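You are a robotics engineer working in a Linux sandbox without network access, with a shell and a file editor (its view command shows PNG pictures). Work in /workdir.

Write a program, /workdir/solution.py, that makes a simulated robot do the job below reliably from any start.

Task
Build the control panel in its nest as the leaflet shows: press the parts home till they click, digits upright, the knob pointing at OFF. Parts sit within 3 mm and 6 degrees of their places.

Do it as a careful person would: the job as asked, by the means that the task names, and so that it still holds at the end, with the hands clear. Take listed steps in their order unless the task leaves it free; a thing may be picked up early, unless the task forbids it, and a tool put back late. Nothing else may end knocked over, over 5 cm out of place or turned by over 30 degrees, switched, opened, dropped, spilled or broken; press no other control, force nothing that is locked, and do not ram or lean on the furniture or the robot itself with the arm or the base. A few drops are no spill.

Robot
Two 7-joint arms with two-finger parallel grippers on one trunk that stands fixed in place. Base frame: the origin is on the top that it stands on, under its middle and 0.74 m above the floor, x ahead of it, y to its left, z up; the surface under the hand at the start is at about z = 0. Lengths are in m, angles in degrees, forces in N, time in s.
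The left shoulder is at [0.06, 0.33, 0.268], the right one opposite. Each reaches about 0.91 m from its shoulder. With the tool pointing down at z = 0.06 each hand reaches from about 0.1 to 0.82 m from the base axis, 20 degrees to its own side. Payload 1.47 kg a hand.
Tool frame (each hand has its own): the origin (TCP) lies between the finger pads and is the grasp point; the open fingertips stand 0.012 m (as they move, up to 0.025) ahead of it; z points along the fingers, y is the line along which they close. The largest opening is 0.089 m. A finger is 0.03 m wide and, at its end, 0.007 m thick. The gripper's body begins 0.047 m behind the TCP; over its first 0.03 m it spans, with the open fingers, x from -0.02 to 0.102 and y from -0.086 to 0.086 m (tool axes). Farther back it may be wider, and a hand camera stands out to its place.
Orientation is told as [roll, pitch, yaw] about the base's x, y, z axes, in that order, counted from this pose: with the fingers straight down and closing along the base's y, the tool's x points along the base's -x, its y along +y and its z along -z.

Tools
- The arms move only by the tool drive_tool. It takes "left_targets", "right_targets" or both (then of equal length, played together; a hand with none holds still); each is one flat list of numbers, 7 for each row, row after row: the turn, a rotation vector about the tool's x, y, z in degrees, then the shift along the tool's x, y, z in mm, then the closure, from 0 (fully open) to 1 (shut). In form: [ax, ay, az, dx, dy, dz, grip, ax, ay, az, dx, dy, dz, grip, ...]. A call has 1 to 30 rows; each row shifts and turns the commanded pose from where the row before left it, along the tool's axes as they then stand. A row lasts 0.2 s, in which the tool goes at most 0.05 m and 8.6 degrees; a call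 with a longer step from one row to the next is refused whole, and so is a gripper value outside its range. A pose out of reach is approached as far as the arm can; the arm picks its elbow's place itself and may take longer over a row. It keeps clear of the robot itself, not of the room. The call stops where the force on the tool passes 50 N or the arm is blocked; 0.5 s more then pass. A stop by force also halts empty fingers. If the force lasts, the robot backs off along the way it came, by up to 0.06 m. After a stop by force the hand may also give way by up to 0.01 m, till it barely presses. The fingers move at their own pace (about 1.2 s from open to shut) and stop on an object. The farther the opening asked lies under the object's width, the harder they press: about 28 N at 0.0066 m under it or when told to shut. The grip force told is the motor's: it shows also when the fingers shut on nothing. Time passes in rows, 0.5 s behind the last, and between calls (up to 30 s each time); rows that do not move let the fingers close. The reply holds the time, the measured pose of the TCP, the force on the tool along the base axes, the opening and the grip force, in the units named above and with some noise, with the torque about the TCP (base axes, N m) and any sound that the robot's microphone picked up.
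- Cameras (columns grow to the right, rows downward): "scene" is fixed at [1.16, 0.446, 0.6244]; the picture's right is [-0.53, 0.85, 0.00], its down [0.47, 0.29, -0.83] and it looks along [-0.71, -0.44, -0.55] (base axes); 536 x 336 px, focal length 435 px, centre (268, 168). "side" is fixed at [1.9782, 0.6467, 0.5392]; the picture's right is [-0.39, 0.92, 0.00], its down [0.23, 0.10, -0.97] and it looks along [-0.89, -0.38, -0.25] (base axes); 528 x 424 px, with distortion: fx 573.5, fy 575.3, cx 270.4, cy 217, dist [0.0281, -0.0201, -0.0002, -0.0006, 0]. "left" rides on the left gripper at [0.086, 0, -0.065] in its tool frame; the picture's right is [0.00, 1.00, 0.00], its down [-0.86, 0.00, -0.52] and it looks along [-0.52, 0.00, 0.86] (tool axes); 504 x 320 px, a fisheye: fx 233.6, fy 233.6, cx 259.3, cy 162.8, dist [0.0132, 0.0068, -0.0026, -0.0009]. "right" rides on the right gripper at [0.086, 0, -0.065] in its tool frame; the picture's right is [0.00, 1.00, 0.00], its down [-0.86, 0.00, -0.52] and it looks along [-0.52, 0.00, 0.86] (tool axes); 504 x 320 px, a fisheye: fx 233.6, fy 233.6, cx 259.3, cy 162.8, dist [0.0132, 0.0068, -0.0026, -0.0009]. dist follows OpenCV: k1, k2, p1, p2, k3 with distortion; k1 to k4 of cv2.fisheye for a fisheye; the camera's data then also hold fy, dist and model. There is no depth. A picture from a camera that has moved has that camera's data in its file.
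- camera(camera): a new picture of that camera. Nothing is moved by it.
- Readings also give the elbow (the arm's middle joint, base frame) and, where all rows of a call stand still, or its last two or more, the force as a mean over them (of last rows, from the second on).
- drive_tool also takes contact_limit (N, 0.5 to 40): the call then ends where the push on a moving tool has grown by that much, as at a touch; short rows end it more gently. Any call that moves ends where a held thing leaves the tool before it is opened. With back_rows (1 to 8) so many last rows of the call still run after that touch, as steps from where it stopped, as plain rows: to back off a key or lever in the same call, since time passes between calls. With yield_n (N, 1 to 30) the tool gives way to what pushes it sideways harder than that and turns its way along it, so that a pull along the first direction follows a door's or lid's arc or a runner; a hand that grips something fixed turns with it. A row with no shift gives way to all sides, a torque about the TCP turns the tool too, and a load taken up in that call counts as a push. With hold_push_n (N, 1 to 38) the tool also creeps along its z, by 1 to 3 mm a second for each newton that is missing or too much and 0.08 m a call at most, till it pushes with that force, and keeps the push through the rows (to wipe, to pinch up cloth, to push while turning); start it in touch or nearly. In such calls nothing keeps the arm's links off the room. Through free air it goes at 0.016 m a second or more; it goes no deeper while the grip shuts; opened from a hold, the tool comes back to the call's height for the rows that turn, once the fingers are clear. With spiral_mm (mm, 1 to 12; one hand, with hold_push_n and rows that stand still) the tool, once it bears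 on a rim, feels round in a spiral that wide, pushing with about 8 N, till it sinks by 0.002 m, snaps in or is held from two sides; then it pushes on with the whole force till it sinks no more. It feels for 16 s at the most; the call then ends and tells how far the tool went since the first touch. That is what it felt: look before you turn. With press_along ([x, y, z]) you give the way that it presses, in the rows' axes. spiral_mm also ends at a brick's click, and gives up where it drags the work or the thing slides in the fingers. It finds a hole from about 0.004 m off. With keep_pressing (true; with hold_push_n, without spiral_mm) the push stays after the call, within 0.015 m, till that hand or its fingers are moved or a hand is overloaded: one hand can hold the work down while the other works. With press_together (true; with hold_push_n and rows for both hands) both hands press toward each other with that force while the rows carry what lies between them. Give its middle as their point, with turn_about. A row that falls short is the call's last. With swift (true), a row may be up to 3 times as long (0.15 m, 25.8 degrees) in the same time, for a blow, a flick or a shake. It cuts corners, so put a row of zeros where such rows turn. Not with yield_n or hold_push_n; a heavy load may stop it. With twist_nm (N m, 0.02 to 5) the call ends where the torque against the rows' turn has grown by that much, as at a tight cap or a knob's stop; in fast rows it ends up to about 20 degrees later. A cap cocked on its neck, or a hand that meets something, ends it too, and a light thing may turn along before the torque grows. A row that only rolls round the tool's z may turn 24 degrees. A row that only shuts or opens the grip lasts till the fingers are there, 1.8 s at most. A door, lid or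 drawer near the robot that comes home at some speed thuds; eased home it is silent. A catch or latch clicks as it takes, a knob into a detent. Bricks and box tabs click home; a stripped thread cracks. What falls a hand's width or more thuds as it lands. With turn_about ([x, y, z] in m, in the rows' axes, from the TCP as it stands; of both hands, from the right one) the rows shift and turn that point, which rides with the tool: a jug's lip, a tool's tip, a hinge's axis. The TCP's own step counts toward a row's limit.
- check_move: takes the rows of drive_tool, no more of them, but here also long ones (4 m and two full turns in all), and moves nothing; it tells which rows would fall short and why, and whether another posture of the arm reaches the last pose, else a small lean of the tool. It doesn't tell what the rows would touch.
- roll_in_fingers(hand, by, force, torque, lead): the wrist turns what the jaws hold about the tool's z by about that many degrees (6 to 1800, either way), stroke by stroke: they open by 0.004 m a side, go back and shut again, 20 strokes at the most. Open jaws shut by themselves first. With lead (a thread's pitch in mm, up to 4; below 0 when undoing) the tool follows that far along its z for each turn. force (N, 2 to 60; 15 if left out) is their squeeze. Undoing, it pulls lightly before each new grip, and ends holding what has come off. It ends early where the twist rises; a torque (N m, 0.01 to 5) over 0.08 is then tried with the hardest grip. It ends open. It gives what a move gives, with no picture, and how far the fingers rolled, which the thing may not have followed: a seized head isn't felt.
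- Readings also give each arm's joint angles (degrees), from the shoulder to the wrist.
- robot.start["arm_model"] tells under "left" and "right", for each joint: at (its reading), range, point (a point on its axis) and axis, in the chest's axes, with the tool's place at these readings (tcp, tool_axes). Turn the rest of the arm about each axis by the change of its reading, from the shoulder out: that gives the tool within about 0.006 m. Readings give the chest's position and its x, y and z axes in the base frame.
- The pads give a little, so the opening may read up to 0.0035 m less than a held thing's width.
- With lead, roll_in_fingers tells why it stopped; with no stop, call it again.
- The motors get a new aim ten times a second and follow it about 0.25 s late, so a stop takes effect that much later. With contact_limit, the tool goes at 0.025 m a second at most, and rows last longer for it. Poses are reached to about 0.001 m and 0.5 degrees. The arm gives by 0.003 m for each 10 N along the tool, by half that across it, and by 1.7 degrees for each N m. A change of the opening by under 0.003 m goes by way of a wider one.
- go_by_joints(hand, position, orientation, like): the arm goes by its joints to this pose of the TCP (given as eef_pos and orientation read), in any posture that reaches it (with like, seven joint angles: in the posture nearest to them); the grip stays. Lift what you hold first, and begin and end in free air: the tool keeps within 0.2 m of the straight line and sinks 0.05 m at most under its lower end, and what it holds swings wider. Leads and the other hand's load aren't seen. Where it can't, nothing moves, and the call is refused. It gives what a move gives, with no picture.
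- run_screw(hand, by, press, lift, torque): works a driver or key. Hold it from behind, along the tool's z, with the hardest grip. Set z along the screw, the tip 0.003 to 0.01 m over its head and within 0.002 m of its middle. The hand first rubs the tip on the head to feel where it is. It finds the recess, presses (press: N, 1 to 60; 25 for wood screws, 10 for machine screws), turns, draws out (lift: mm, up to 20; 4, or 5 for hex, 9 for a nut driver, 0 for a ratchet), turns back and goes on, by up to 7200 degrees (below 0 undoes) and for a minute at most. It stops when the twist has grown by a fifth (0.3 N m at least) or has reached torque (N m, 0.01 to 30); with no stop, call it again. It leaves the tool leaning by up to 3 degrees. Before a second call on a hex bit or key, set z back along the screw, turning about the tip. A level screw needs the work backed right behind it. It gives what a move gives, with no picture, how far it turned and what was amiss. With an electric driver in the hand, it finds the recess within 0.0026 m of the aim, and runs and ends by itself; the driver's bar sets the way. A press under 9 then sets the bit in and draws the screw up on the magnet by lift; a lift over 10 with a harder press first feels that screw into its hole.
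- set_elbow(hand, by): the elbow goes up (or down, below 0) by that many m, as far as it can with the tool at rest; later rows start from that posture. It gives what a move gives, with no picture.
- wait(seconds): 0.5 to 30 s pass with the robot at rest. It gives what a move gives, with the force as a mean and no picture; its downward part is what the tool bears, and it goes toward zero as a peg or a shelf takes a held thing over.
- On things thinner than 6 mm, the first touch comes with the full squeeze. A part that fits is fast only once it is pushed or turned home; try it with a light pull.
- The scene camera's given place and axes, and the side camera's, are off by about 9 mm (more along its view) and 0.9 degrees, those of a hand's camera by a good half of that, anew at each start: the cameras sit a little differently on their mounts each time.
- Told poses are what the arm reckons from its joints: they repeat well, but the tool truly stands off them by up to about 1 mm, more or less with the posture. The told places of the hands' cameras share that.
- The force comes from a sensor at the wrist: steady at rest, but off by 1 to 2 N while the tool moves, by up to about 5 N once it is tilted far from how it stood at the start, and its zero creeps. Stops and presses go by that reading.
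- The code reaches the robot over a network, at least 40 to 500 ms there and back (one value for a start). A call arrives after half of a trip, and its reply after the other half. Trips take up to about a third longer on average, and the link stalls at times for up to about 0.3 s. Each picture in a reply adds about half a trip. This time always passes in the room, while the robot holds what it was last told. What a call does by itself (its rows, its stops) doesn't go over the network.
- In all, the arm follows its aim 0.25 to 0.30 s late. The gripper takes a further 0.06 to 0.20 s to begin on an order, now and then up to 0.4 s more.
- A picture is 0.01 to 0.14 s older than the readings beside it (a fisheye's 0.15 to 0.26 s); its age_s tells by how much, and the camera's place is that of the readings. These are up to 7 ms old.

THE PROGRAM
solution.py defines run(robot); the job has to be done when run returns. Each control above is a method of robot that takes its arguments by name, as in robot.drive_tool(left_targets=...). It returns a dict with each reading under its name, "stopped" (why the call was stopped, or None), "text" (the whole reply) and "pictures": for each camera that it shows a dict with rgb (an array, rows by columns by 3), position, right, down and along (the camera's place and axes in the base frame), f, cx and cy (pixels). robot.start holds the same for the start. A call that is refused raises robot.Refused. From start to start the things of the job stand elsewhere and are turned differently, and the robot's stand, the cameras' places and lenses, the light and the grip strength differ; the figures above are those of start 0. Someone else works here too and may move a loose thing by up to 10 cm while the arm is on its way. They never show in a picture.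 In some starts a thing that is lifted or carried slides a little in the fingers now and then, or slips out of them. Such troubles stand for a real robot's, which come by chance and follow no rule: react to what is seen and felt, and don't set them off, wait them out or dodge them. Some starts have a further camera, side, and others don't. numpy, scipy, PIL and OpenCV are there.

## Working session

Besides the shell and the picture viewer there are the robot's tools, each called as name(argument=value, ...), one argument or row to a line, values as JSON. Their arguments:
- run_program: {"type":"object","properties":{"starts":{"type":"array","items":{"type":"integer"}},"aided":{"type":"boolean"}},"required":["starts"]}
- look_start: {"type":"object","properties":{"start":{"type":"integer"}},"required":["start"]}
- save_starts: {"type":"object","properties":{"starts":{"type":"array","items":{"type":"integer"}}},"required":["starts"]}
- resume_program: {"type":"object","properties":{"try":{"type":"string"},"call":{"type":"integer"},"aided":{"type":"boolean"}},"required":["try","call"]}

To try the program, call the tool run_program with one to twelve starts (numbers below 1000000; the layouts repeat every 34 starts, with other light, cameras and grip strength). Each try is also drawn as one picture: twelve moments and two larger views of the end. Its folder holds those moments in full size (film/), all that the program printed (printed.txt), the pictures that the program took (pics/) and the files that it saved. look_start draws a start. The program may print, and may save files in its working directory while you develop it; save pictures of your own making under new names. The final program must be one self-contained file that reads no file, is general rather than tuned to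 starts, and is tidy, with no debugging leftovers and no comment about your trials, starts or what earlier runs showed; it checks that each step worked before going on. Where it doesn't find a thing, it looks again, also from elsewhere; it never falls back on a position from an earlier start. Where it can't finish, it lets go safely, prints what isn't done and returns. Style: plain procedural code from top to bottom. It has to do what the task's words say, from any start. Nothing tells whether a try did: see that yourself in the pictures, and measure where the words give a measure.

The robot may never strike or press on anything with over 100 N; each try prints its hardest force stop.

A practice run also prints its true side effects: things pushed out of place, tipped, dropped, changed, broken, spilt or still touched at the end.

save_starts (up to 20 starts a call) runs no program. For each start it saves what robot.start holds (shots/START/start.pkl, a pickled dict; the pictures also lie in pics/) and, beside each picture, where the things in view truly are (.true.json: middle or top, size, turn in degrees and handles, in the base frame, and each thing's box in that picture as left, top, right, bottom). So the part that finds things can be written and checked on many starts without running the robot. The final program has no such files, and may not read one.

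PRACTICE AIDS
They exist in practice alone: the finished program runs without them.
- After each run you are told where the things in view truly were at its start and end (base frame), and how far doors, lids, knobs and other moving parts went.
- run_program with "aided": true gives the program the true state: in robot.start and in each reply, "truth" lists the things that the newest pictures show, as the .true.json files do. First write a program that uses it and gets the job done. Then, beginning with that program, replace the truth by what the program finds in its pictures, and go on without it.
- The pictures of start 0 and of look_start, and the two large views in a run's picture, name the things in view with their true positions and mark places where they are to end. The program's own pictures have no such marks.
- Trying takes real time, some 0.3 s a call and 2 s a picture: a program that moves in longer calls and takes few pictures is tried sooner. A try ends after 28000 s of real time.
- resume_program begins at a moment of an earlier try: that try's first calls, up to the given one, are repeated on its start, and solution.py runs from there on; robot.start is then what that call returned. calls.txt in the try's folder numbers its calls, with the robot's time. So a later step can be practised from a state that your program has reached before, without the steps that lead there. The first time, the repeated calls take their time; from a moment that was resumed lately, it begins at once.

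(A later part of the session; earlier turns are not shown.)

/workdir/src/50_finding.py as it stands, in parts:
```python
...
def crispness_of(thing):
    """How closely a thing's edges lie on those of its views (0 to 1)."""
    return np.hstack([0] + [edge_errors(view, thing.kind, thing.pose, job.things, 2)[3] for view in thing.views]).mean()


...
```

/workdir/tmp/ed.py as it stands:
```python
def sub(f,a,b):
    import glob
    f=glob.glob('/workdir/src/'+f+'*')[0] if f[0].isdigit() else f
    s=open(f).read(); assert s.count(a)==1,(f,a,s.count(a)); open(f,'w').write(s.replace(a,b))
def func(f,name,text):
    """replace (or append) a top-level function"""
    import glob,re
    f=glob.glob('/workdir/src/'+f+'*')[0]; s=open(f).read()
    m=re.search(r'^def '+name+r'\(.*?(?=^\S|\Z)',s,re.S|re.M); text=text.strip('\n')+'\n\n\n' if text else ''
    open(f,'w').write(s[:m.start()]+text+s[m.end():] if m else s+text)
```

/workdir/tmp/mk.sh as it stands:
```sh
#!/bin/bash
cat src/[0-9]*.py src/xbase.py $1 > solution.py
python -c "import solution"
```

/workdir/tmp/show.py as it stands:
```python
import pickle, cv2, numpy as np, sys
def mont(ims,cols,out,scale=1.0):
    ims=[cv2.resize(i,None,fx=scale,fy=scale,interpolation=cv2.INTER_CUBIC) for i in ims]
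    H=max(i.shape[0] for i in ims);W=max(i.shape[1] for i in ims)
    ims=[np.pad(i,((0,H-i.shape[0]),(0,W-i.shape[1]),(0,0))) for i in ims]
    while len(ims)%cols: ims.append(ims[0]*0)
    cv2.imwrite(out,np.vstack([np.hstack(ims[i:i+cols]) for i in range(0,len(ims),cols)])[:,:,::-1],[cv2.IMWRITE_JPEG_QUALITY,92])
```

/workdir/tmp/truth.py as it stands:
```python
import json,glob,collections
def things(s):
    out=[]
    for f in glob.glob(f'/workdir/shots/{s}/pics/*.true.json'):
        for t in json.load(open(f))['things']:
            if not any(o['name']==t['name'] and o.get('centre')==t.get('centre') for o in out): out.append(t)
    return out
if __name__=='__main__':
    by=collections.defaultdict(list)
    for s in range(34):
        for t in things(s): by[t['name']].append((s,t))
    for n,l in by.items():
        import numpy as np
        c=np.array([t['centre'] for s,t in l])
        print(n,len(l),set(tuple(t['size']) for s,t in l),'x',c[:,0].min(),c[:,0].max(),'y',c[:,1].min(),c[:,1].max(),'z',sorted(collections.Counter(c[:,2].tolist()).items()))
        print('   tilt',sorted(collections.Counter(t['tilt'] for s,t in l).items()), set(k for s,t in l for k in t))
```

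```bash
cd /workdir && cat src/70_survey.py && cat tmp/t16.py
```

```text
# ------------------------------------------------------------------ taking stock

def look_round(ahead):
    """Views the bench from high up between the arms. The elbows are drawn in first, away from the wall."""
    for hand in sorted(SIDE, key=lambda hand: abs(told_tool(hand)[1, 3])):
        swing(hand, np.array([15, -10, 0, 100, 0, 90, joints_of(hand)[6]]))
    for hand, side in SIDE.items():
        for x, y, z, yaw, pitch in ((480, 120, 240, 20, 0), (440, 160, 210, 105, 25), (370, 80, 200, 180, 20),
                                    (360, 80, 200, 270, 0), (460, 60, 210, 280, 25), (460, 60, 230, 200, 0)):
            travel(hand, postures(hand, shift(x + ahead, side * y, z) @ turn("yz", (pitch, side * yaw)) @ DOWN)[0])
            look(hand)


def find_nest():
    """Finds the nest and the other large things, and learns from their edges how the cameras are mounted."""
    for reaches in (np.geomspace(10, 3, 10), np.geomspace(4, 1.5, 5)):
        del job.things[len(STAND):]
        for name in LARGE_THINGS:
            detect([name])
        calibrate(job.views, loose(LARGE_THINGS), reaches)


def find_leaflet(nest):
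    """The leaflet stands behind the nest and leans back. Its foot is the front of a wide pale patch."""
    pale = map_of(job.views, -14)[..., list(COLOURS).index("pale")]
    strip = np.array(list(product(range(-255, 256, 10), range(-15, 16, 6), [0])))
    signs = np.where((np.abs(strip[:, 0]) < 210) & (strip[:, 1] > 0), 1, -1)
    feet = [nest @ shift(x, y) @ turn("z", yaw)
            for x, y, yaw in product(range(-150, 151, 10), range(250, 410, 4), np.arange(-9, 9.1, 1.5))]
    merits = [signs @ pale[cell_at(carry(foot, strip))] for foot in feet]
    return thing_at("leaflet", feet[np.argmax(merits)] @ turn("x", 60))


def take_stock():
    for ahead in (0, 80):
        look_round(ahead)
        find_nest()
        if known("nest"):
            break
    else:
        raise Hitch("the nest is not to be seen")
    nest = known("nest").pose
    stand_ins = [thing_at("leaflet", nest @ shift(x, 280) @ turn("x", 60)) for x in (-70, 70)]
    job.things += [thing_at("wall and meter", nest)] + stand_ins
    for x, y in ((0, 230), (340, 150), (-340, 150), (340, -190), (-340, -190)):
        look_at(carry(nest, (x, y, 0)), 300)
    job.things = all_but(*stand_ins, *loose(PARTS))
    job.things.append(find_leaflet(nest))
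    for name in LARGE_THINGS:
        detect([name])
    calibrate(job.views, loose(LARGE_THINGS), (3, 2, 2, 1.5, 1.5, 1.5))
    detect(["rack"])
    detect(SMALL_PARTS)
    job.built.append(known("nest"))


def drop_views():
    """Keeps of the views only where they showed the bare table."""
    job.bare |= map_of(job.views, -12)[..., 0] > 0.4
    for keeper in [job] + job.things:
        keeper.views = []


def restock():
    """Looks at the racks and at what else the large parts have been hiding."""
    drop_views()
    for x in (-260, -120, 120, 260):
        look_at(carry(known("nest").pose, (x, 120, 0)), 260)
    job.things = all_but(*loose(["rack"]))
    detect(["rack"])
    detect(SMALL_PARTS, (LIKELY + SURE) / 2)
    LOG("STOCK", stock())


def loose(names):
    return [thing for thing in job.things if thing.name in names and not thing.seated]


def forget(part):
    job.things = all_but(part)
    job.absent[part.name].append(middle_of(part))


def read_mark(knob):
    """Settles by its stroke which way round the knob is."""
    x, y, _ = mark_on(knob, knob.pose)[0]
    knob.pose = knob.pose @ turn("z", np.degrees(np.arctan2(-x, y)))


def read_digits(display):
    """Settles which way round the display is: it has a digit at its left end and a blank above the unit at its right."""
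    digit = np.array(list(product(range(-17, -9), range(-5, 2), [20])))
    display.pose = max(display.pose, display.pose @ turn("z", 180), key=lambda pose: sum(
        sample(view.rgb, project(view, carry(pose, digit))).mean() for view in display.views))


def is_gone(thing, neighbour):
    """Whether the views show a thing's place well, and it isn't there."""
    others = all_but(thing) + [neighbour]
    views = [view for view in job.views if in_sight(view, carry(thing.pose, thing.kind.skin), others).mean() > 0.7]
    return views and agreement(thing.kind, thing.pose[None], views, others)[0] < 0.2


def look_closely(supposed):
    """Takes a part off the list and two close views of its place. Returns the part as they show it, or None."""
    place, large = middle_of(supposed), supposed.kind.large
    for _ in range(2):
        look_at(place, 210 if large else 170, supposed.pose[:3, 0] * large)
    job.things = all_but(supposed)
    for thing in loose(PARTS):
        if gap_between(supposed, thing, 120) < 120 and is_gone(thing, supposed):
            job.things = all_but(thing)
            job.vanished[thing.name].append(thing)
            LOG("  gone", thing.name, pp(thing.pose), err(thing, thing.pose))
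    spot = supposed.pose if large else shift(*place[:2], deck_heights()[cell_at(place)] * (lowest_of(supposed) > 2))
    part = max(guesses_at(supposed.name, spot), key=lambda guess: guess.merit + (large and crispness_of(guess)))
    if part.merit > (0.55 if large else 1.0):
        return part
    LOG("  merit", round(part.merit, 2), pp(part.pose), err(part, part.pose))
    forget(supposed)
    return None


def comb_decks(name):
    """A part that has fallen on a thing of its own colour shows only by its shape. Tries every place for that."""
    floor = deck_heights()
    places = np.dstack([BENCH, floor])[::4, ::4][floor[::4, ::4] > 0]
    hints = [guess for place in places for guess in guesses_at(name, shift(*place)) if room_round(guess, job.things) > -2.5]
    fresh = (hint for hint in sorted(hints, key=lambda hint: -hint.merit - 2 * hint.shading) if not doubts_about(hint))
    for hint in islice(fresh, 4):
        LOG("  comb", pp(hint.pose), round(hint.merit, 2), round(hint.shading, 2), err(hint, hint.pose))
        if part := look_closely(hint):
            if part.shading > 0.25:
                job.things.append(part)
                return
            forget(hint)


def search(name):
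    """Looks over the bench, beginning where the part was seen last. Ever fainter hints get a close look."""
    nest, large = known("nest").pose, KINDS[name].large
    while job.vanished[name]:
        drop_views()
        if (part := look_closely(job.vanished[name].pop())) and (large or room_round(part, job.things) > -2.5):
            job.things.append(part)
            return
    first = ([nest[:3, 3]] + job.absent[name])[-1] * (1, 1, 0)
    places = [first, first] + list(carry(nest, list(product(range(-450, 451, 180), (-300, -120, 50, 220), [0]))))
    drop_views()
    for count, place in enumerate(sorted(places, key=lambda place: norm(place - first))):
        look_at(place, 240)
        least = LIKELY if large else np.interp(count, (3, 14, len(places) - 1), (SURE, 1.8, LIKELY))
        for on_decks in [False] * (count > 0) + [True] * (count % 3 == 1):
            for hint in detect([name], least, on_decks):
                LOG("  hint", count, pp(hint.pose), round(hint.merit, 2), on_decks, err(hint, hint.pose))
                if part := look_closely(hint):
                    job.things.append(part)
            if not missing(name):
                return
    if not large and not loose([name]):
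        comb_decks(name)


def examine(supposed):
    """Makes sure where and how a part lies. Returns the part as it is now seen."""
    name, large = supposed.name, supposed.kind.large
    drop_views()
    if not (part := look_closely(supposed)):
        detect([name], LIKELY if large else SURE)
        raise Hitch(f"the {name} is not where it was")
    if not large and (settle_pose(part) < 0.05 or part.merit < LIKELY):
        for _ in range(2):
            look_at(middle_of(part), 170, np.cross(UP, part.pose[:3, 2]) * (name in TINTS), slant=50)
        part.views = best_views(part)
        settle_pose(part)
    job.things.append(part)
    detect(SMALL_PARTS, SURE)
    if norm((middle_of(part) - middle_of(supposed))[:2]) > 14:
        raise Hitch(f"the {name} has been moved")
    if name == "knob" and not is_tipped(part.pose):
        read_mark(part)
    if name == "display":
        read_digits(part)
    return part


exec(open('tmp/lib.py').read()); import re
def look_at(*a,**k): pass
def LOG(*a): pass
runs=sorted(glob.glob('runs/045*110')+glob.glob('runs/040*')+glob.glob('runs/032*'))[::-1][int(sys.argv[1])::2]
for run in runs:
    load_run(run); o=''
    for l in open(run+'/log.txt'):
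        if (m:=re.match(r'\d+/(\d+) (BOARD|FASCIA|HOUSING) \[',l)):
            k=int(m[1]); name=m[2].lower(); job.views=[pic(i) for i in (k-2,k-1)]; job.built=[known('nest')]+[x for x in job.things if x.seated and x.kind.large]
            T=[t for i in (k-2,k-1) for t in PICS[i]['truth'] if NAMES.get(t['name'])==name][0]
            t0=time.time(); p=look_closely(known(name))
            if not p: o+=f" {name} NONE"; continue
            e=1000*np.array(T['centre'])-middle_of(p)+(0,0,3*(name=='fascia'))
            o+=f" {name[:3]} {norm(e):.1f}mm {T['tilt']}/{tilt_of(p.pose):.0f} y{wrapped(T['yaw']-yaw_of(p.pose),p.kind.period):.0f};"
    print(run[5:].replace('_start',':'),o,round(time.time()-t0),flush=True)
```

```bash
cd /workdir && cat src/80_handling.py; diff -r old/src_044 src | head -150
```

```text
# ------------------------------------------------------------------ handling a part

def above(tool, access, distance):
    return shift(*distance * access.way) @ tool


def let_go(access):
    """Opens the fingers and draws the hand back."""
    hand = access.hand
    drive(hand, tool_pose(hand), access.opening, rest=2)
    if part := job.held[hand]:
        part.pose, job.held[hand] = tool_pose(hand) @ part.in_hand, None
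    drive(hand, above(tool_pose(hand), access, HOVER), pace=12)


def pick_up(part, take):
    hand, width, others = take.hand, take.grip.width, all_but(part)
    travel(hand, take.joints)
    drive(hand, tool_pose(hand), take.opening, rest=2)
    view, pose, slack = look(hand), take.pose, (5, 5, 0.001, 0.001, 0.001, 1)
    if part.kind.large:
        pose, slack = fitted(part.kind, pose, part.views + [view], others, FREE), (5, 5, 0.5, 0.5, 0.5, 2)
    pose = fitted(part.kind, pose, [view], others, slack)
    LOG("  hover", dd(take.pose, pose), agreement(part.kind, pose[None], [view], others), err(part, pose))
    goal, job.heard = pose @ take.grip.tool, ""
    found_again = any(norm(failed[:3, 3] - goal[:3, 3]) < 15 for failed in job.failed[hand])
    least = (0.3 if found_again else 0.72 if part.kind.large else 0.55) * part.score
    if agreement(part.kind, pose[None], [view], others)[0] < least:
        job.failed[hand].append(goal)
        raise Hitch(f"the {part.name} is no longer where it was")
    aim(hand, above(goal, take, 28))
    feel_to(hand, goal, 5)
    if norm(difference(tool_pose(hand), goal)[:3]) < 2.5:
        drive(hand, tool_pose(hand), width - 8, rest=3)
    LOG("  grip", dd(goal, tool_pose(hand)), round(opening_of(hand) - width, 1))
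    if abs(opening_of(hand) - width) > 1.5:
        job.failed[hand].append(goal)
        if opening_of(hand) < width - 6.5:
            forget(part)
        let_go(take)
        raise Hitch(f"the fingers did not close on the {part.name}")
    part.in_hand, job.held[hand] = inv(tool_pose(hand)) @ pose, part
    part.in_hand[1, 3] = inv(take.grip.tool)[1, 3]
    drive(hand, above(tool_pose(hand), take, HOVER), pace=10)


def check_grip(part, access):
    hand = access.hand
    if opening_of(hand) < access.grip.width - 4:
        part.pose, job.held[hand], job.views = tool_pose(hand) @ part.in_hand, None, []
        forget(part)
        job.fallen.append(part.name)
        drive(hand, shift(z=20) @ tool_pose(hand), rest=8)
        raise Hitch(f"the {part.name} slipped out of the fingers")


def bring_over(part, put):
    """Carries a part to above its goal and looks how it now sits in the fingers."""
    check_grip(part, put)
    travel(put.hand, put.joints)
    view, tool = look(put.hand), tool_pose(put.hand)
    check_grip(part, put)
    pose = fitted(part.kind, tool @ part.in_hand, [view], (), (1, 1, 0.3, 0.2, 2, 3), tool)
    if part.name == "knob":
        pose = along_stroke(pose, view)
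    LOG("  in hand", dd(part.in_hand, inv(tool) @ pose), agreement(part.kind, pose[None], [view], ()), err(part, pose))
    part.pose, part.in_hand = pose, inv(tool) @ pose
    return view


def lay_down(part, put):
    bring_over(part, put)
    goal, job.heard = put.pose @ inv(part.in_hand), ""
    drive(put.hand, above(goal, put, 25))
    feel_to(put.hand, shift(z=-0.5) @ goal, 2)
    check_grip(part, put)
    LOG("  laid", dd(goal, tool_pose(put.hand)), job.read[put.hand + "_wrist_force"])
    if tool_pose(put.hand)[2, 3] > goal[2, 3] + 10:
        job.failed[put.hand].append(goal)
        drive(put.hand, above(goal, put, HOVER), pace=10)
        raise Hitch(f"the {part.name} can't be laid down there")
    let_go(put)


def sweep(rake, start, stop, part):
    """Pushes a far part nearer with the edge of the long part that the hand holds."""
    bring_over(rake, start)
    hand, job.heard = start.hand, ""
    first, last = (end.pose @ inv(rake.in_hand) for end in (start, stop))
    way = unit(difference(first, last)[:3])
    aim(hand, above(first, start, 25))
    feel_to(hand, first, 3)
    if tool_pose(hand)[2, 3] < first[2, 3] + 4:
        feel_to(hand, last, 5)
        drive(hand, shift(*-RUN_UP * way) @ tool_pose(hand))
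        part.pose = shift(*difference(first, tool_pose(hand))[:2]) @ part.pose
    LOG("  swept", dd(first, tool_pose(hand)), dd(first, last), job.read[hand + "_wrist_force"])
    drive(hand, above(tool_pose(hand), stop, HOVER), pace=10)


def seat_pose(seat):
    """A seat's pose, reckoned from the topmost large part that is in place."""
    base = job.built[-1]
    return base.pose @ inv(dict(SEATS).get(base.name, np.eye(4))) @ seat


def knob_error(pose, view, seat):
    return abs(yaw_of(inv(seat_pose(seat)) @ along_stroke(pose, view)))


def press_home(part, put, seat, spiral):
    """Lowers a part into its seat and presses it. Tells whether it clicked or, if it has no catch, went down fully."""
    hand, base = put.hand, job.built[-1]
    view = bring_over(part, put)
    before = base.pose
    base.pose = fitted(base.kind, base.pose, [view], all_but(base), (5, 5, 0.1, 0.05, 0.05, 2))
    goal, job.heard = seat_pose(seat) @ inv(part.in_hand), ""
    aim(hand, shift(z=30) @ goal)
    if part.name == "knob":
        # It may turn in the fingers on its way, and can't be turned once it has clicked.
        feel_to(hand, shift(z=3) @ goal, 3)
        if "snap" not in job.heard and knob_error(tool_pose(hand) @ part.in_hand, look(hand), seat) > 3.5:
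            LOG("  knob turned")
            return False
    feel_to(hand, shift(z=-3) @ goal, 3)
    LOG("  base", dd(before, base.pose)[[0, 1, 5]], "touch", dd(goal, tool_pose(hand))[:3], job.read[hand + "_wrist_force"], job.heard)
    for push in (12, 20):
        if "snap" in job.heard:
            break
        check_grip(part, put)
        high = tool_pose(hand)[2, 3] > goal[2, 3] + 1.3
        drive(hand, tool_pose(hand), rest=6, hold_push_n=push, **({"spiral_mm": spiral} if high else {}))
        LOG("  press", high, dd(goal, tool_pose(hand))[:3], job.read[hand + "_wrist_force"], job.heard, (job.read["stopped"] or "")[30:70])
        if part.name in SILENT and tool_pose(hand)[2, 3] < goal[2, 3] + 1.3:
            return True
    return "snap" in job.heard


def put_in(part, put, seat):
    """Presses a part home, lets go of it and looks whether it sits in its place."""
    for spiral in (3, 5):
        if press_home(part, put, seat, spiral):
            break
        drive(put.hand, above(tool_pose(put.hand), put, HOVER), pace=10)
    else:
        job.failed[put.hand].append(put.pose @ put.grip.tool)
        raise Hitch(f"the {part.name} won't go home")
    let_go(put)
    view = look(put.hand)
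    part.pose = fitted(part.kind, seat_pose(seat), [view], all_but(part))
    LOG("  seated", dd(seat_pose(seat), part.pose)[[0, 1, 5]], agreement(part.kind, part.pose[None], [view], all_but(part)), job.heard, err(part, part.pose))
    if agreement(part.kind, part.pose[None], [view], all_but(part))[0] < 0.3:
        forget(part)
        raise Hitch(f"the {part.name} does not show in its place")
    if part.name == "knob" and knob_error(part.pose, view, seat) > 6:
        print("Not done: the knob is on, but it does not point at OFF.")
    if part.name == "knob": print("KNOB", round(yaw_of(inv(seat_pose(seat)) @ along_stroke(part.pose, view)), 1))  # LOG(
    part.seated = True
    if part.kind.large:
        job.built.append(part)


def press_on(part):
    """Presses on a part that is in its seat with the shut fingers, if they can get at it."""
    top = part.kind.middle[2] + part.kind.size[2] / 2
    options = [(abs(y), hand, part.pose, grip_at(shift(0, y, top) @ turn("z", yaw) @ DOWN, 2, 0))
               for hand, y, yaw in product(SIDE, (0, -4, 12), range(0, 360, 90))]
    if push := next(cheapest_first(part, options), None):
        hand, goal, job.heard = push.hand, part.pose @ push.grip.tool, ""
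        travel(hand, push.joints)
        drive(hand, tool_pose(hand), push.grip.width, rest=2)
        aim(hand, above(goal, push, 20))
        feel_to(hand, above(goal, push, -3), 3)
        drive(hand, tool_pose(hand), rest=6, hold_push_n=12)
        LOG("  pressed on", part.name, dd(goal, tool_pose(hand))[:3], job.read[hand + "_wrist_force"], job.heard, job.catches)
        drive(hand, above(goal, push, HOVER), pace=12)


def make_fast(seat):
    """While a catch has popped open, presses on the parts that are in, the nearest to a seat first."""
    parts = [thing for thing in job.things if thing.seated and thing.name not in SILENT]
    for part in 2 * sorted(parts, key=lambda part: norm(part.pose[:3, 3] - seat_pose(seat)[:3, 3])):
        if job.catches < len(parts):
            print(f"A catch has popped open, so the {part.name} is pressed again.")
            with suppress(Hitch, job.robot.Refused):
                press_on(part)
    if job.catches < len(parts):
        print("Not done: a catch has popped open and won't click again.")
    job.catches = len(parts)


def handle(part, work, take, *places):
    """Picks a part up and does some work with it. If it is still held then, it is laid back, or else set down right there."""
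    try:
        pick_up(part, take)
        work(part, *places)
    finally:
        if job.held[take.hand]:
            with suppress(Hitch, job.robot.Refused):
                lay_down(part, take)
        if job.held[take.hand]:
            check_grip(part, take)
            job.heard = ""
            feel_to(take.hand, shift(z=20 - tool_pose(take.hand)[2, 3]) @ tool_pose(take.hand), 10)
            let_go(take)


def in_the_way(part, goal):
    """The loose parts that lie on a part or on its seat."""
    lifted = thing_at(part.name, shift(z=12) @ part.pose)
    return [other for other in loose(PARTS) if other is not part and (
        gap_between(other, goal) < 8 or gap_between(other, lifted) < -1 and middle_of(other)[2] > middle_of(part)[2])]


def move_aside(part):
    """Lays a part on a free spot or, if it is out of reach, sweeps it nearer with the fascia.

    Returns the loose parts that may be hindering this.
    """
    if plan := plan_to_move(part):
        LOG("MOVE", part.name, plan[0].hand, pp(plan[0].pose @ plan[0].grip.tool), "->", pp(plan[1].pose @ plan[1].grip.tool))
        handle(part, lay_down, *plan)
        return []
    rakes = loose(["fascia"]) if is_far(part) else []
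    if rakes and (plan := plan_to_sweep(part, rake := examine(rakes[0]))):
        LOG("SWEEP", part.name, plan[0].hand, pp(plan[1].pose), pp(plan[1].pose @ plan[1].grip.tool), "->", pp(plan[2].pose))
        handle(rake, sweep, *plan, part)
        return []
    print(f"The hands can't get at the {part.name}.")
    span = 200 if rakes else 45
    return [other for other in loose(PARTS)
            if other is not part and (gap_between(part, other, span) < span or rakes and other.name == "fascia")]


def find_missing(name, in_vain):
    """Looks for the part that is needed, and for any large or fallen one, since that may lie in the way."""
    sought, job.fallen = [*job.fallen, *PERCHED, name], []
    for each in dict.fromkeys(sought):
        if missing(each) and in_vain.count(each) < (3 if each == name and not loose([name]) else 1):
            search(each)
            in_vain += [each] * (missing(each) > 0)
    if not loose([name]):
        raise Hitch(f"no {name} is to be seen")


def fit(name, seat):
    """Does one step of the leaflet. Where the part can't go straight in, it or a neighbour is first laid elsewhere."""
    neighbours, sought_in_vain = [], []
    for attempt in range(24):
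        if attempt % 8 == 0:
            job.failed = {hand: [] for hand in SIDE}
        try:
            find_missing(name, sought_in_vain)
            goal = thing_at(name, seat_pose(seat))
            part = max(loose([name]), key=lambda part: room_round(part, all_but(part)) - tilt_of(part.pose) + dice.uniform(0, 5))
            blockers, neighbours = neighbours or in_the_way(part, goal), []
            part = examine(dice.choice(blockers) if blockers else part)
            LOG(part.name.upper(), pp(part.pose), round(part.score, 2), round(part.merit, 2), round(job.read["time"]), err(part, part.pose))
            if not blockers and (plan := plan_to_fit(part, goal.pose)):
                handle(part, put_in, *plan, seat)
                return
            neighbours = move_aside(part)
        except (Hitch, job.robot.Refused) as hitch:
            LOG("HITCH", hitch)
            print(f"Trying again: {hitch}.")
    raise Hitch(f"the {name} could not be put in")


def begin(robot):
    pictures = robot.start["pictures"]
    job.robot, job.read, job.heard, job.catches = robot, dict(robot.start), "", 0
    job.things, job.built, job.views, job.fallen = [thing_at(*each) for each in STAND], [], [], []
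    job.absent, job.vanished = ({name: [] for name in KINDS} for _ in range(2))
    job.held, job.closure = dict.fromkeys(SIDE), dict.fromkeys(SIDE, 0.0)
    job.bare = np.zeros(BENCH.shape[:2], bool)
    job.offset = {hand: np.zeros(3) for hand in SIDE}
    job.mount = {hand: inv(told_tool(hand)) @ told_pose(pictures[hand]) for hand in SIDE}
    job.table = {hand: table_tone(pictures[hand]) for hand in SIDE}


def run(robot):
    begin(robot)
    to_do = list(SEATS)
    try:
        take_stock()
        LOG("STOCK", stock())
        while to_do:
            fit(*to_do[0])
            name, seat = to_do.pop(0)
            make_fast(seat)
            if name in PERCHED:
                with suppress(Hitch, robot.Refused):
                    restock()
        print("All parts are in.")
    except (Hitch, robot.Refused) as hitch:
        print(f"Stopped: {hitch}. Not put in: {', '.join(name for name, _ in to_do)}.")
    for hand in SIDE:
        with suppress(Hitch, robot.Refused):
            park(hand)


diff -r old/src_044/50_finding.py src/50_finding.py
7c7
< IN_REACH = norm(np.abs(BENCH) - SHOULDER["left"][:2], axis=-1) < 950
---
> IN_REACH = norm(np.abs(BENCH) - SHOULDER["left"][:2], axis=-1) < 990
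83a84,88
> def crispness_of(thing):
>     """How closely a thing's edges lie on those of its views (0 to 1)."""
>     return np.hstack([0] + [edge_errors(view, thing.kind, thing.pose, job.things, 2)[3] for view in thing.views]).mean()
> 
> 
88d92
<         crispness = np.hstack([0] + [edge_errors(view, thing.kind, thing.pose, job.things, 2)[3] for view in thing.views])
90c94
<         thing.merit += crispness.mean() + thing.shading
---
>         thing.merit += crispness_of(thing) + thing.shading
112c116
<     Once the work has begun, a large part may have come to lie on the table, on the nest or on top of the housing.
---
>     Once the work has begun, a large part may have come to lie on the table, aslant, on the nest or on the housing.
121,122c125,127
<         ways += [(shift(*spot[:2, 3], z) @ turn("z", yaw_of(spot)), [shift(y=y) for y in range(-20, 21, 5)], spread)
<                  for z, spread in ((0, level), (22, askew), (38, askew))]
---
>         asides = [shift(y=y) for y in range(-20, 21, 5)]
>         ways += [(shift(*spot[:2, 3], z) @ turn("xz", (roll, yaw_of(spot))), asides, askew if z else level)
>                  for z, roll in ((0, 0), (10, -20), (10, 20), (22, 0), (38, 0))]
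diff -r old/src_044/70_survey.py src/70_survey.py
116c116
<     part = max(guesses_at(supposed.name, spot), key=lambda guess: guess.merit)
---
>     part = max(guesses_at(supposed.name, spot), key=lambda guess: guess.merit + (large and crispness_of(guess)))
diff -r old/src_044/75_grips.py src/75_grips.py
3c3
< HOVER = 65.0
---
> HOVER, RUN_UP = 65.0, 5.0
167a168,197
>     return None
> 
> 
> def is_far(part):
>     return not part.kind.large and min(norm(middle_of(part) - shoulder) for shoulder in SHOULDER.values()) > 880
> 
> 
> def strokes_for(part, rake, hand):
>     """Costs and end poses of free strokes in which a long part's edge pushes a far part aslant toward a shoulder."""
>     bearing, strokes = np.degrees(np.arctan2(*(middle_of(part) - SHOULDER[hand])[1::-1])), []
>     aside = (rake.kind.size[1] + norm(part.kind.size)) / 2 + RUN_UP
>     for side, end, slant, length in product((-1, 1), (0, 180), (15, 25, 35, 45), (60, 100, 150)):
>         frame = shift(*middle_of(part)[:2], 2) @ turn("z", bearing + side * slant)
>         first = frame @ shift(-115, -side * aside) @ turn("z", end)
>         steps = pose_of(np.outer(np.linspace(0, side * length, 8), frame[:3, 1]))
>         bodies = [thing_at(name, step @ pose) for step in steps for name, pose in ((rake.name, first), (part.name, part.pose))]
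>         if all(room_round(body, all_but(part, rake)) > 8 for body in bodies):
>             strokes.append((-length * np.sin(np.radians(slant)), first, steps[-1] @ first))
>     return strokes
> 
> 
> def plan_to_sweep(part, rake):
>     """The accesses for taking a long part and for both ends of a stroke with it that brings a far part nearer, or None."""
>     grips = moving_grips(rake)
>     strokes = [(*stroke, hand) for hand in SIDE for stroke in strokes_for(part, rake, hand)]
>     for _, first, last, hand in sorted(strokes, key=lambda stroke: stroke[0]):
>         for start in islice(cheapest_first(rake, [(grip.cost, hand, first, grip) for grip in grips]), 30):
>             stop, take = (access(hand, rake, pose, start.grip) for pose in (last, rake.pose))
>             if stop and take:
>                 return take, start, stop
diff -r old/src_044/80_handling.py src/80_handling.py
84a85,100
> def sweep(rake, start, stop, part):
>     """Pushes a far part nearer with the edge of the long part that the hand holds."""
>     bring_over(rake, start)
>     hand, job.heard = start.hand, ""
>     first, last = (end.pose @ inv(rake.in_hand) for end in (start, stop))
>     way = unit(difference(first, last)[:3])
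>     aim(hand, above(first, start, 25))
>     feel_to(hand, first, 3)
>     if tool_pose(hand)[2, 3] < first[2, 3] + 4:
>         feel_to(hand, last, 5)
>         drive(hand, shift(*-RUN_UP * way) @ tool_pose(hand))
>         part.pose = shift(*difference(first, tool_pose(hand))[:2]) @ part.pose
>     LOG("  swept", dd(first, tool_pose(hand)), dd(first, last), job.read[hand + "_wrist_force"])
>     drive(hand, above(tool_pose(hand), stop, HOVER), pace=10)
> 
> 
176,177c192,193
< def transfer(part, take, put, seat=None):
<     """Takes a part to its seat, or else to a free spot. If that fails, it is laid back, or else set down right there."""
---
> def handle(part, work, take, *places):
>     """Picks a part up and does some work with it. If it is still held then, it is laid back, or else set down right there."""
180,183c196
<         if seat is None:
<             lay_down(part, put)
<         else:
<             put_in(part, put, seat)
---
>         work(part, *places)
201a215,234
> def move_aside(part):
>     """Lays a part on a free spot or, if it is out of reach, sweeps it nearer with the fascia.
> 
>     Returns the loose parts that may be hindering this.
>     """
>     if plan := plan_to_move(part):
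>         LOG("MOVE", part.name, plan[0].hand, pp(plan[0].pose @ plan[0].grip.tool), "->", pp(plan[1].pose @ plan[1].grip.tool))
>         handle(part, lay_down, *plan)
>         return []
>     rakes = loose(["fascia"]) if is_far(part) else []
>     if rakes and (plan := plan_to_sweep(part, rake := examine(rakes[0]))):
>         LOG("SWEEP", part.name, plan[0].hand, pp(plan[1].pose), pp(plan[1].pose @ plan[1].grip.tool), "->", pp(plan[2].pose))
>         handle(rake, sweep, *plan, part)
>         return []
>     print(f"The hands can't get at the {part.name}.")
>     span = 200 if rakes else 45
>     return [other for other in loose(PARTS)
>             if other is not part and (gap_between(part, other, span) < span or rakes and other.name == "fascia")]
> 
> 
227c260
<                 transfer(part, *plan, seat)
---
>                 handle(part, put_in, *plan, seat)
229,233c262
<             if not (plan := plan_to_move(part)):
<                 neighbours = [other for other in loose(PARTS) if other is not part and gap_between(part, other, 45) < 45]
<                 raise Hitch(f"the hands can't get at the {part.name}")
<             LOG("MOVE", part.name, plan[0].hand, pp(plan[0].pose @ plan[0].grip.tool), "->", pp(plan[1].pose @ plan[1].grip.tool))
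<             transfer(part, *plan)
---
>             neighbours = move_aside(part)
```

```bash
cd /workdir && cat > tmp/e.py <<'E'
from ed import *
sub('70',"guess.merit + (large and crispness_of(guess)))","guess.merit + (large and crispness_of(guess) / 2))")
E
PYTHONPATH=tmp python tmp/e.py && cat tmp/lib.py | head -30 && bash tmp/mk.sh; (timeout 400 python tmp/t16.py 0 > tmp/o0.txt 2>&1 & timeout 400 python tmp/t16.py 1 > tmp/o1.txt 2>&1; wait); cat tmp/o0.txt tmp/o1.txt
```

```text
import sys,glob,pickle,time,os
os.environ['OMP_NUM_THREADS']='1'; os.environ['OPENBLAS_NUM_THREADS']='1'
sys.path.insert(0,'/workdir/tmp')
for f in sorted(glob.glob('/workdir/src/[0-9]*.py')): exec(compile(open(f).read(),f,'exec'))
cv2.setNumThreads(1)
from show import mont
import truth as TR
np.set_printoptions(suppress=True,linewidth=200,precision=2)
NAMES={'panel housing':'housing','circuit board':'board','light ring':'ring','relay':'relay','display module':'display','buzzer':'buzzer','fascia':'fascia','red power button':'red button','grey option button':'grey button','green start button':'green button','display window':'window','program knob':'knob'}
def wrapped(d,p=360.): return (d+p/2)%p-p/2
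def truethings(L):
    out=[]
    for t in L:
        n=NAMES.get(t['name'])
        if n: out.append(thing_at(n,pose_of(1000*np.array(t['centre']))@turn('z',t['yaw'])@pose_of(-KINDS[n].middle))); out[-1].tilt=t['tilt']
    return out
def reset(s):
    d=pickle.load(open(f'/workdir/shots/{s}/start.pkl','rb')) if isinstance(s,int) else s
    job.read=dict(d); job.things=[]; job.views=[]
    job.mount={h:inv(told_tool(h))@told_pose(d['pictures'][h]) for h in SIDE}; job.offset={h:np.zeros(3) for h in SIDE}
    job.table={h:table_tone(d['pictures'][h]) for h in SIDE}; job.held={h:None for h in SIDE}; job.failed={h:[] for h in SIDE}; job.closure=dict.fromkeys(SIDE,0.); job.absent={n:[] for n in KINDS}; job.bare=np.ones(BENCH.shape[:2],bool); job.built=[]; job.fallen=[]; job.vanished={n:[] for n in KINDS}
def views_of(d,idx=None):
    V=[]
    for i,p in enumerate(pickle.load(open(d+'/pics.pkl','rb'))):
        if idx is not None and i not in idx: continue
        job.read=p['S']; v=view_of(p['cam'],p,told_tool(p['cam']),1000*p['S'][p['cam']+'_width']); v.tag=p['tag']; V.append(v)
    return V
def draw(things,v,sc=3,crop=None,gamma=0.8):
    im=cv2.resize((255*(v.rgb/255)**gamma).astype('u1'),None,fx=sc,fy=sc,interpolation=cv2.INTER_CUBIC)
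    for t in things:
045:110  hou 0.7mm 0/0 y0; boa 1.7mm 24/23 y-0; boa 1.4mm 18/19 y-0; fas 1.2mm 15/15 y-0; 7
040:68  hou 0.9mm 0/0 y-0; boa 1.4mm 3/3 y-0; fas 1.2mm 4/4 y0; 8
040:65  fas 1.2mm 8/8 y0; hou 0.7mm 0/0 y0; boa 0.9mm 0/0 y0; fas 0.2mm 0/0 y-0; fas 0.4mm 0/0 y-0; 3
040:63  hou 0.8mm 0/0 y-0; hou 0.5mm 0/0 y-0; boa 0.6mm 4/4 y0; fas 1.1mm 0/1 y-0; 7
040:47  hou 2.0mm 0/1 y-0; boa 1.0mm 0/1 y-0; fas 0.8mm 12/12 y-0; 8
032:73  fas 0.5mm 3/3 y-0; boa 0.4mm 0/0 y-0; hou 0.2mm 0/0 y-0; boa 0.9mm 0/0 y-0; fas 0.7mm 0/0 y0; fas 0.7mm 0/0 y-0; 5
032:61  hou 1.3mm 0/0 y0; boa 2.1mm 0/5 y0; fas 0.3mm 0/0 y0; 9
032:58  boa 0.4mm 13/13 y0; hou 0.8mm 0/0 y-0; boa 0.9mm 0/0 y0; fas 0.9mm 16/15 y0; 8
032:56  hou 0.4mm 0/0 y0; boa 1.4mm 0/0 y-0; fas 1.1mm 0/0 y-0; 7
032:52  hou 0.7mm 0/0 y0; boa 1.0mm 15/15 y0; fas 1.1mm 0/0 y-0; fas 0.9mm 0/0 y0; 4
040:91  boa 0.8mm 4/4 y-0; hou 0.2mm 0/0 y-0; boa 0.5mm 0/0 y0; fas 1.2mm 13/13 y0; 7
040:66  hou 0.5mm 0/0 y-0; boa 0.4mm 3/2 y0; boa 0.8mm 0/0 y0; fas 0.7mm 0/0 y0; 7
040:64  boa 1.4mm 4/3 y-0; hou 0.5mm 0/0 y0; boa 0.9mm 0/0 y-0; fas 0.5mm 0/0 y0; 8
040:62  boa 1.0mm 0/0 y-0; hou 0.7mm 0/0 y-0; boa 0.6mm 0/0 y0; fas 0.7mm 4/4 y-1; fas 1.2mm 0/1 y-0; fas 1.0mm 0/0 y-0; fas 1.3mm 0/3 y-0; fas 1.1mm 0/0 y-0; fas 0.8mm 0/0 y-0; 7
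040:43  boa 1.2mm 0/1 y-0; hou 1.0mm 0/0 y0; boa 0.7mm 0/0 y0; boa 0.7mm 0/0 y-0; fas 0.3mm 4/3 y0; 9
032:70  boa 1.6mm 0/2 y-0; hou 0.6mm 0/0 y-0; boa 0.5mm 0/0 y-0; boa 1.2mm 0/0 y-0; fas 0.2mm 0/0 y-0; 8
032:59  hou 0.5mm 0/0 y0; boa 0.6mm 2/2 y-0; fas 0.5mm 3/3 y0; 8
032:57  boa 1.8mm 4/4 y-1; hou 1.8mm 0/1 y-1; boa 0.5mm 0/0 y-0; fas 257.3mm 13/20 y-20; fas 236.2mm 13/18 y-17; fas 257.5mm 13/18 y-18; fas 228.7mm 13/17 y-18; 4
032:54  hou 0.4mm 0/0 y0; boa 1.8mm 3/7 y0; boa 0.1mm 3/3 y-0; fas 0.7mm 0/0 y-0; 8
```

```bash
cd /workdir && python tmp/final.py && wc -l solution.py && python -c "import ast;ast.parse(open('solution.py').read())" && grep -n -i "LOG\|truth\|open(\|pickle" solution.py | head; cp -r src old/src_046; df -h /workdir | tail -1; free -g | head -2
```

```text
unused run
1699 lines; longest 131 ; over 120: 29 83390 chars
blank runs 0 False
1698 solution.py
162:# Means and spreads of the logarithms of green, red / green and blue / green, counted from the table's.
430:    red, green, blue = np.log(cv2.GaussianBlur(np.float32(rgb), None, 0.7) + 12).transpose(2, 0, 1)
/dev/vda        252G   12G   71G  14% /
               total        used        free      shared  buff/cache   available
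Mem:               3           0           2           0           1           3
```

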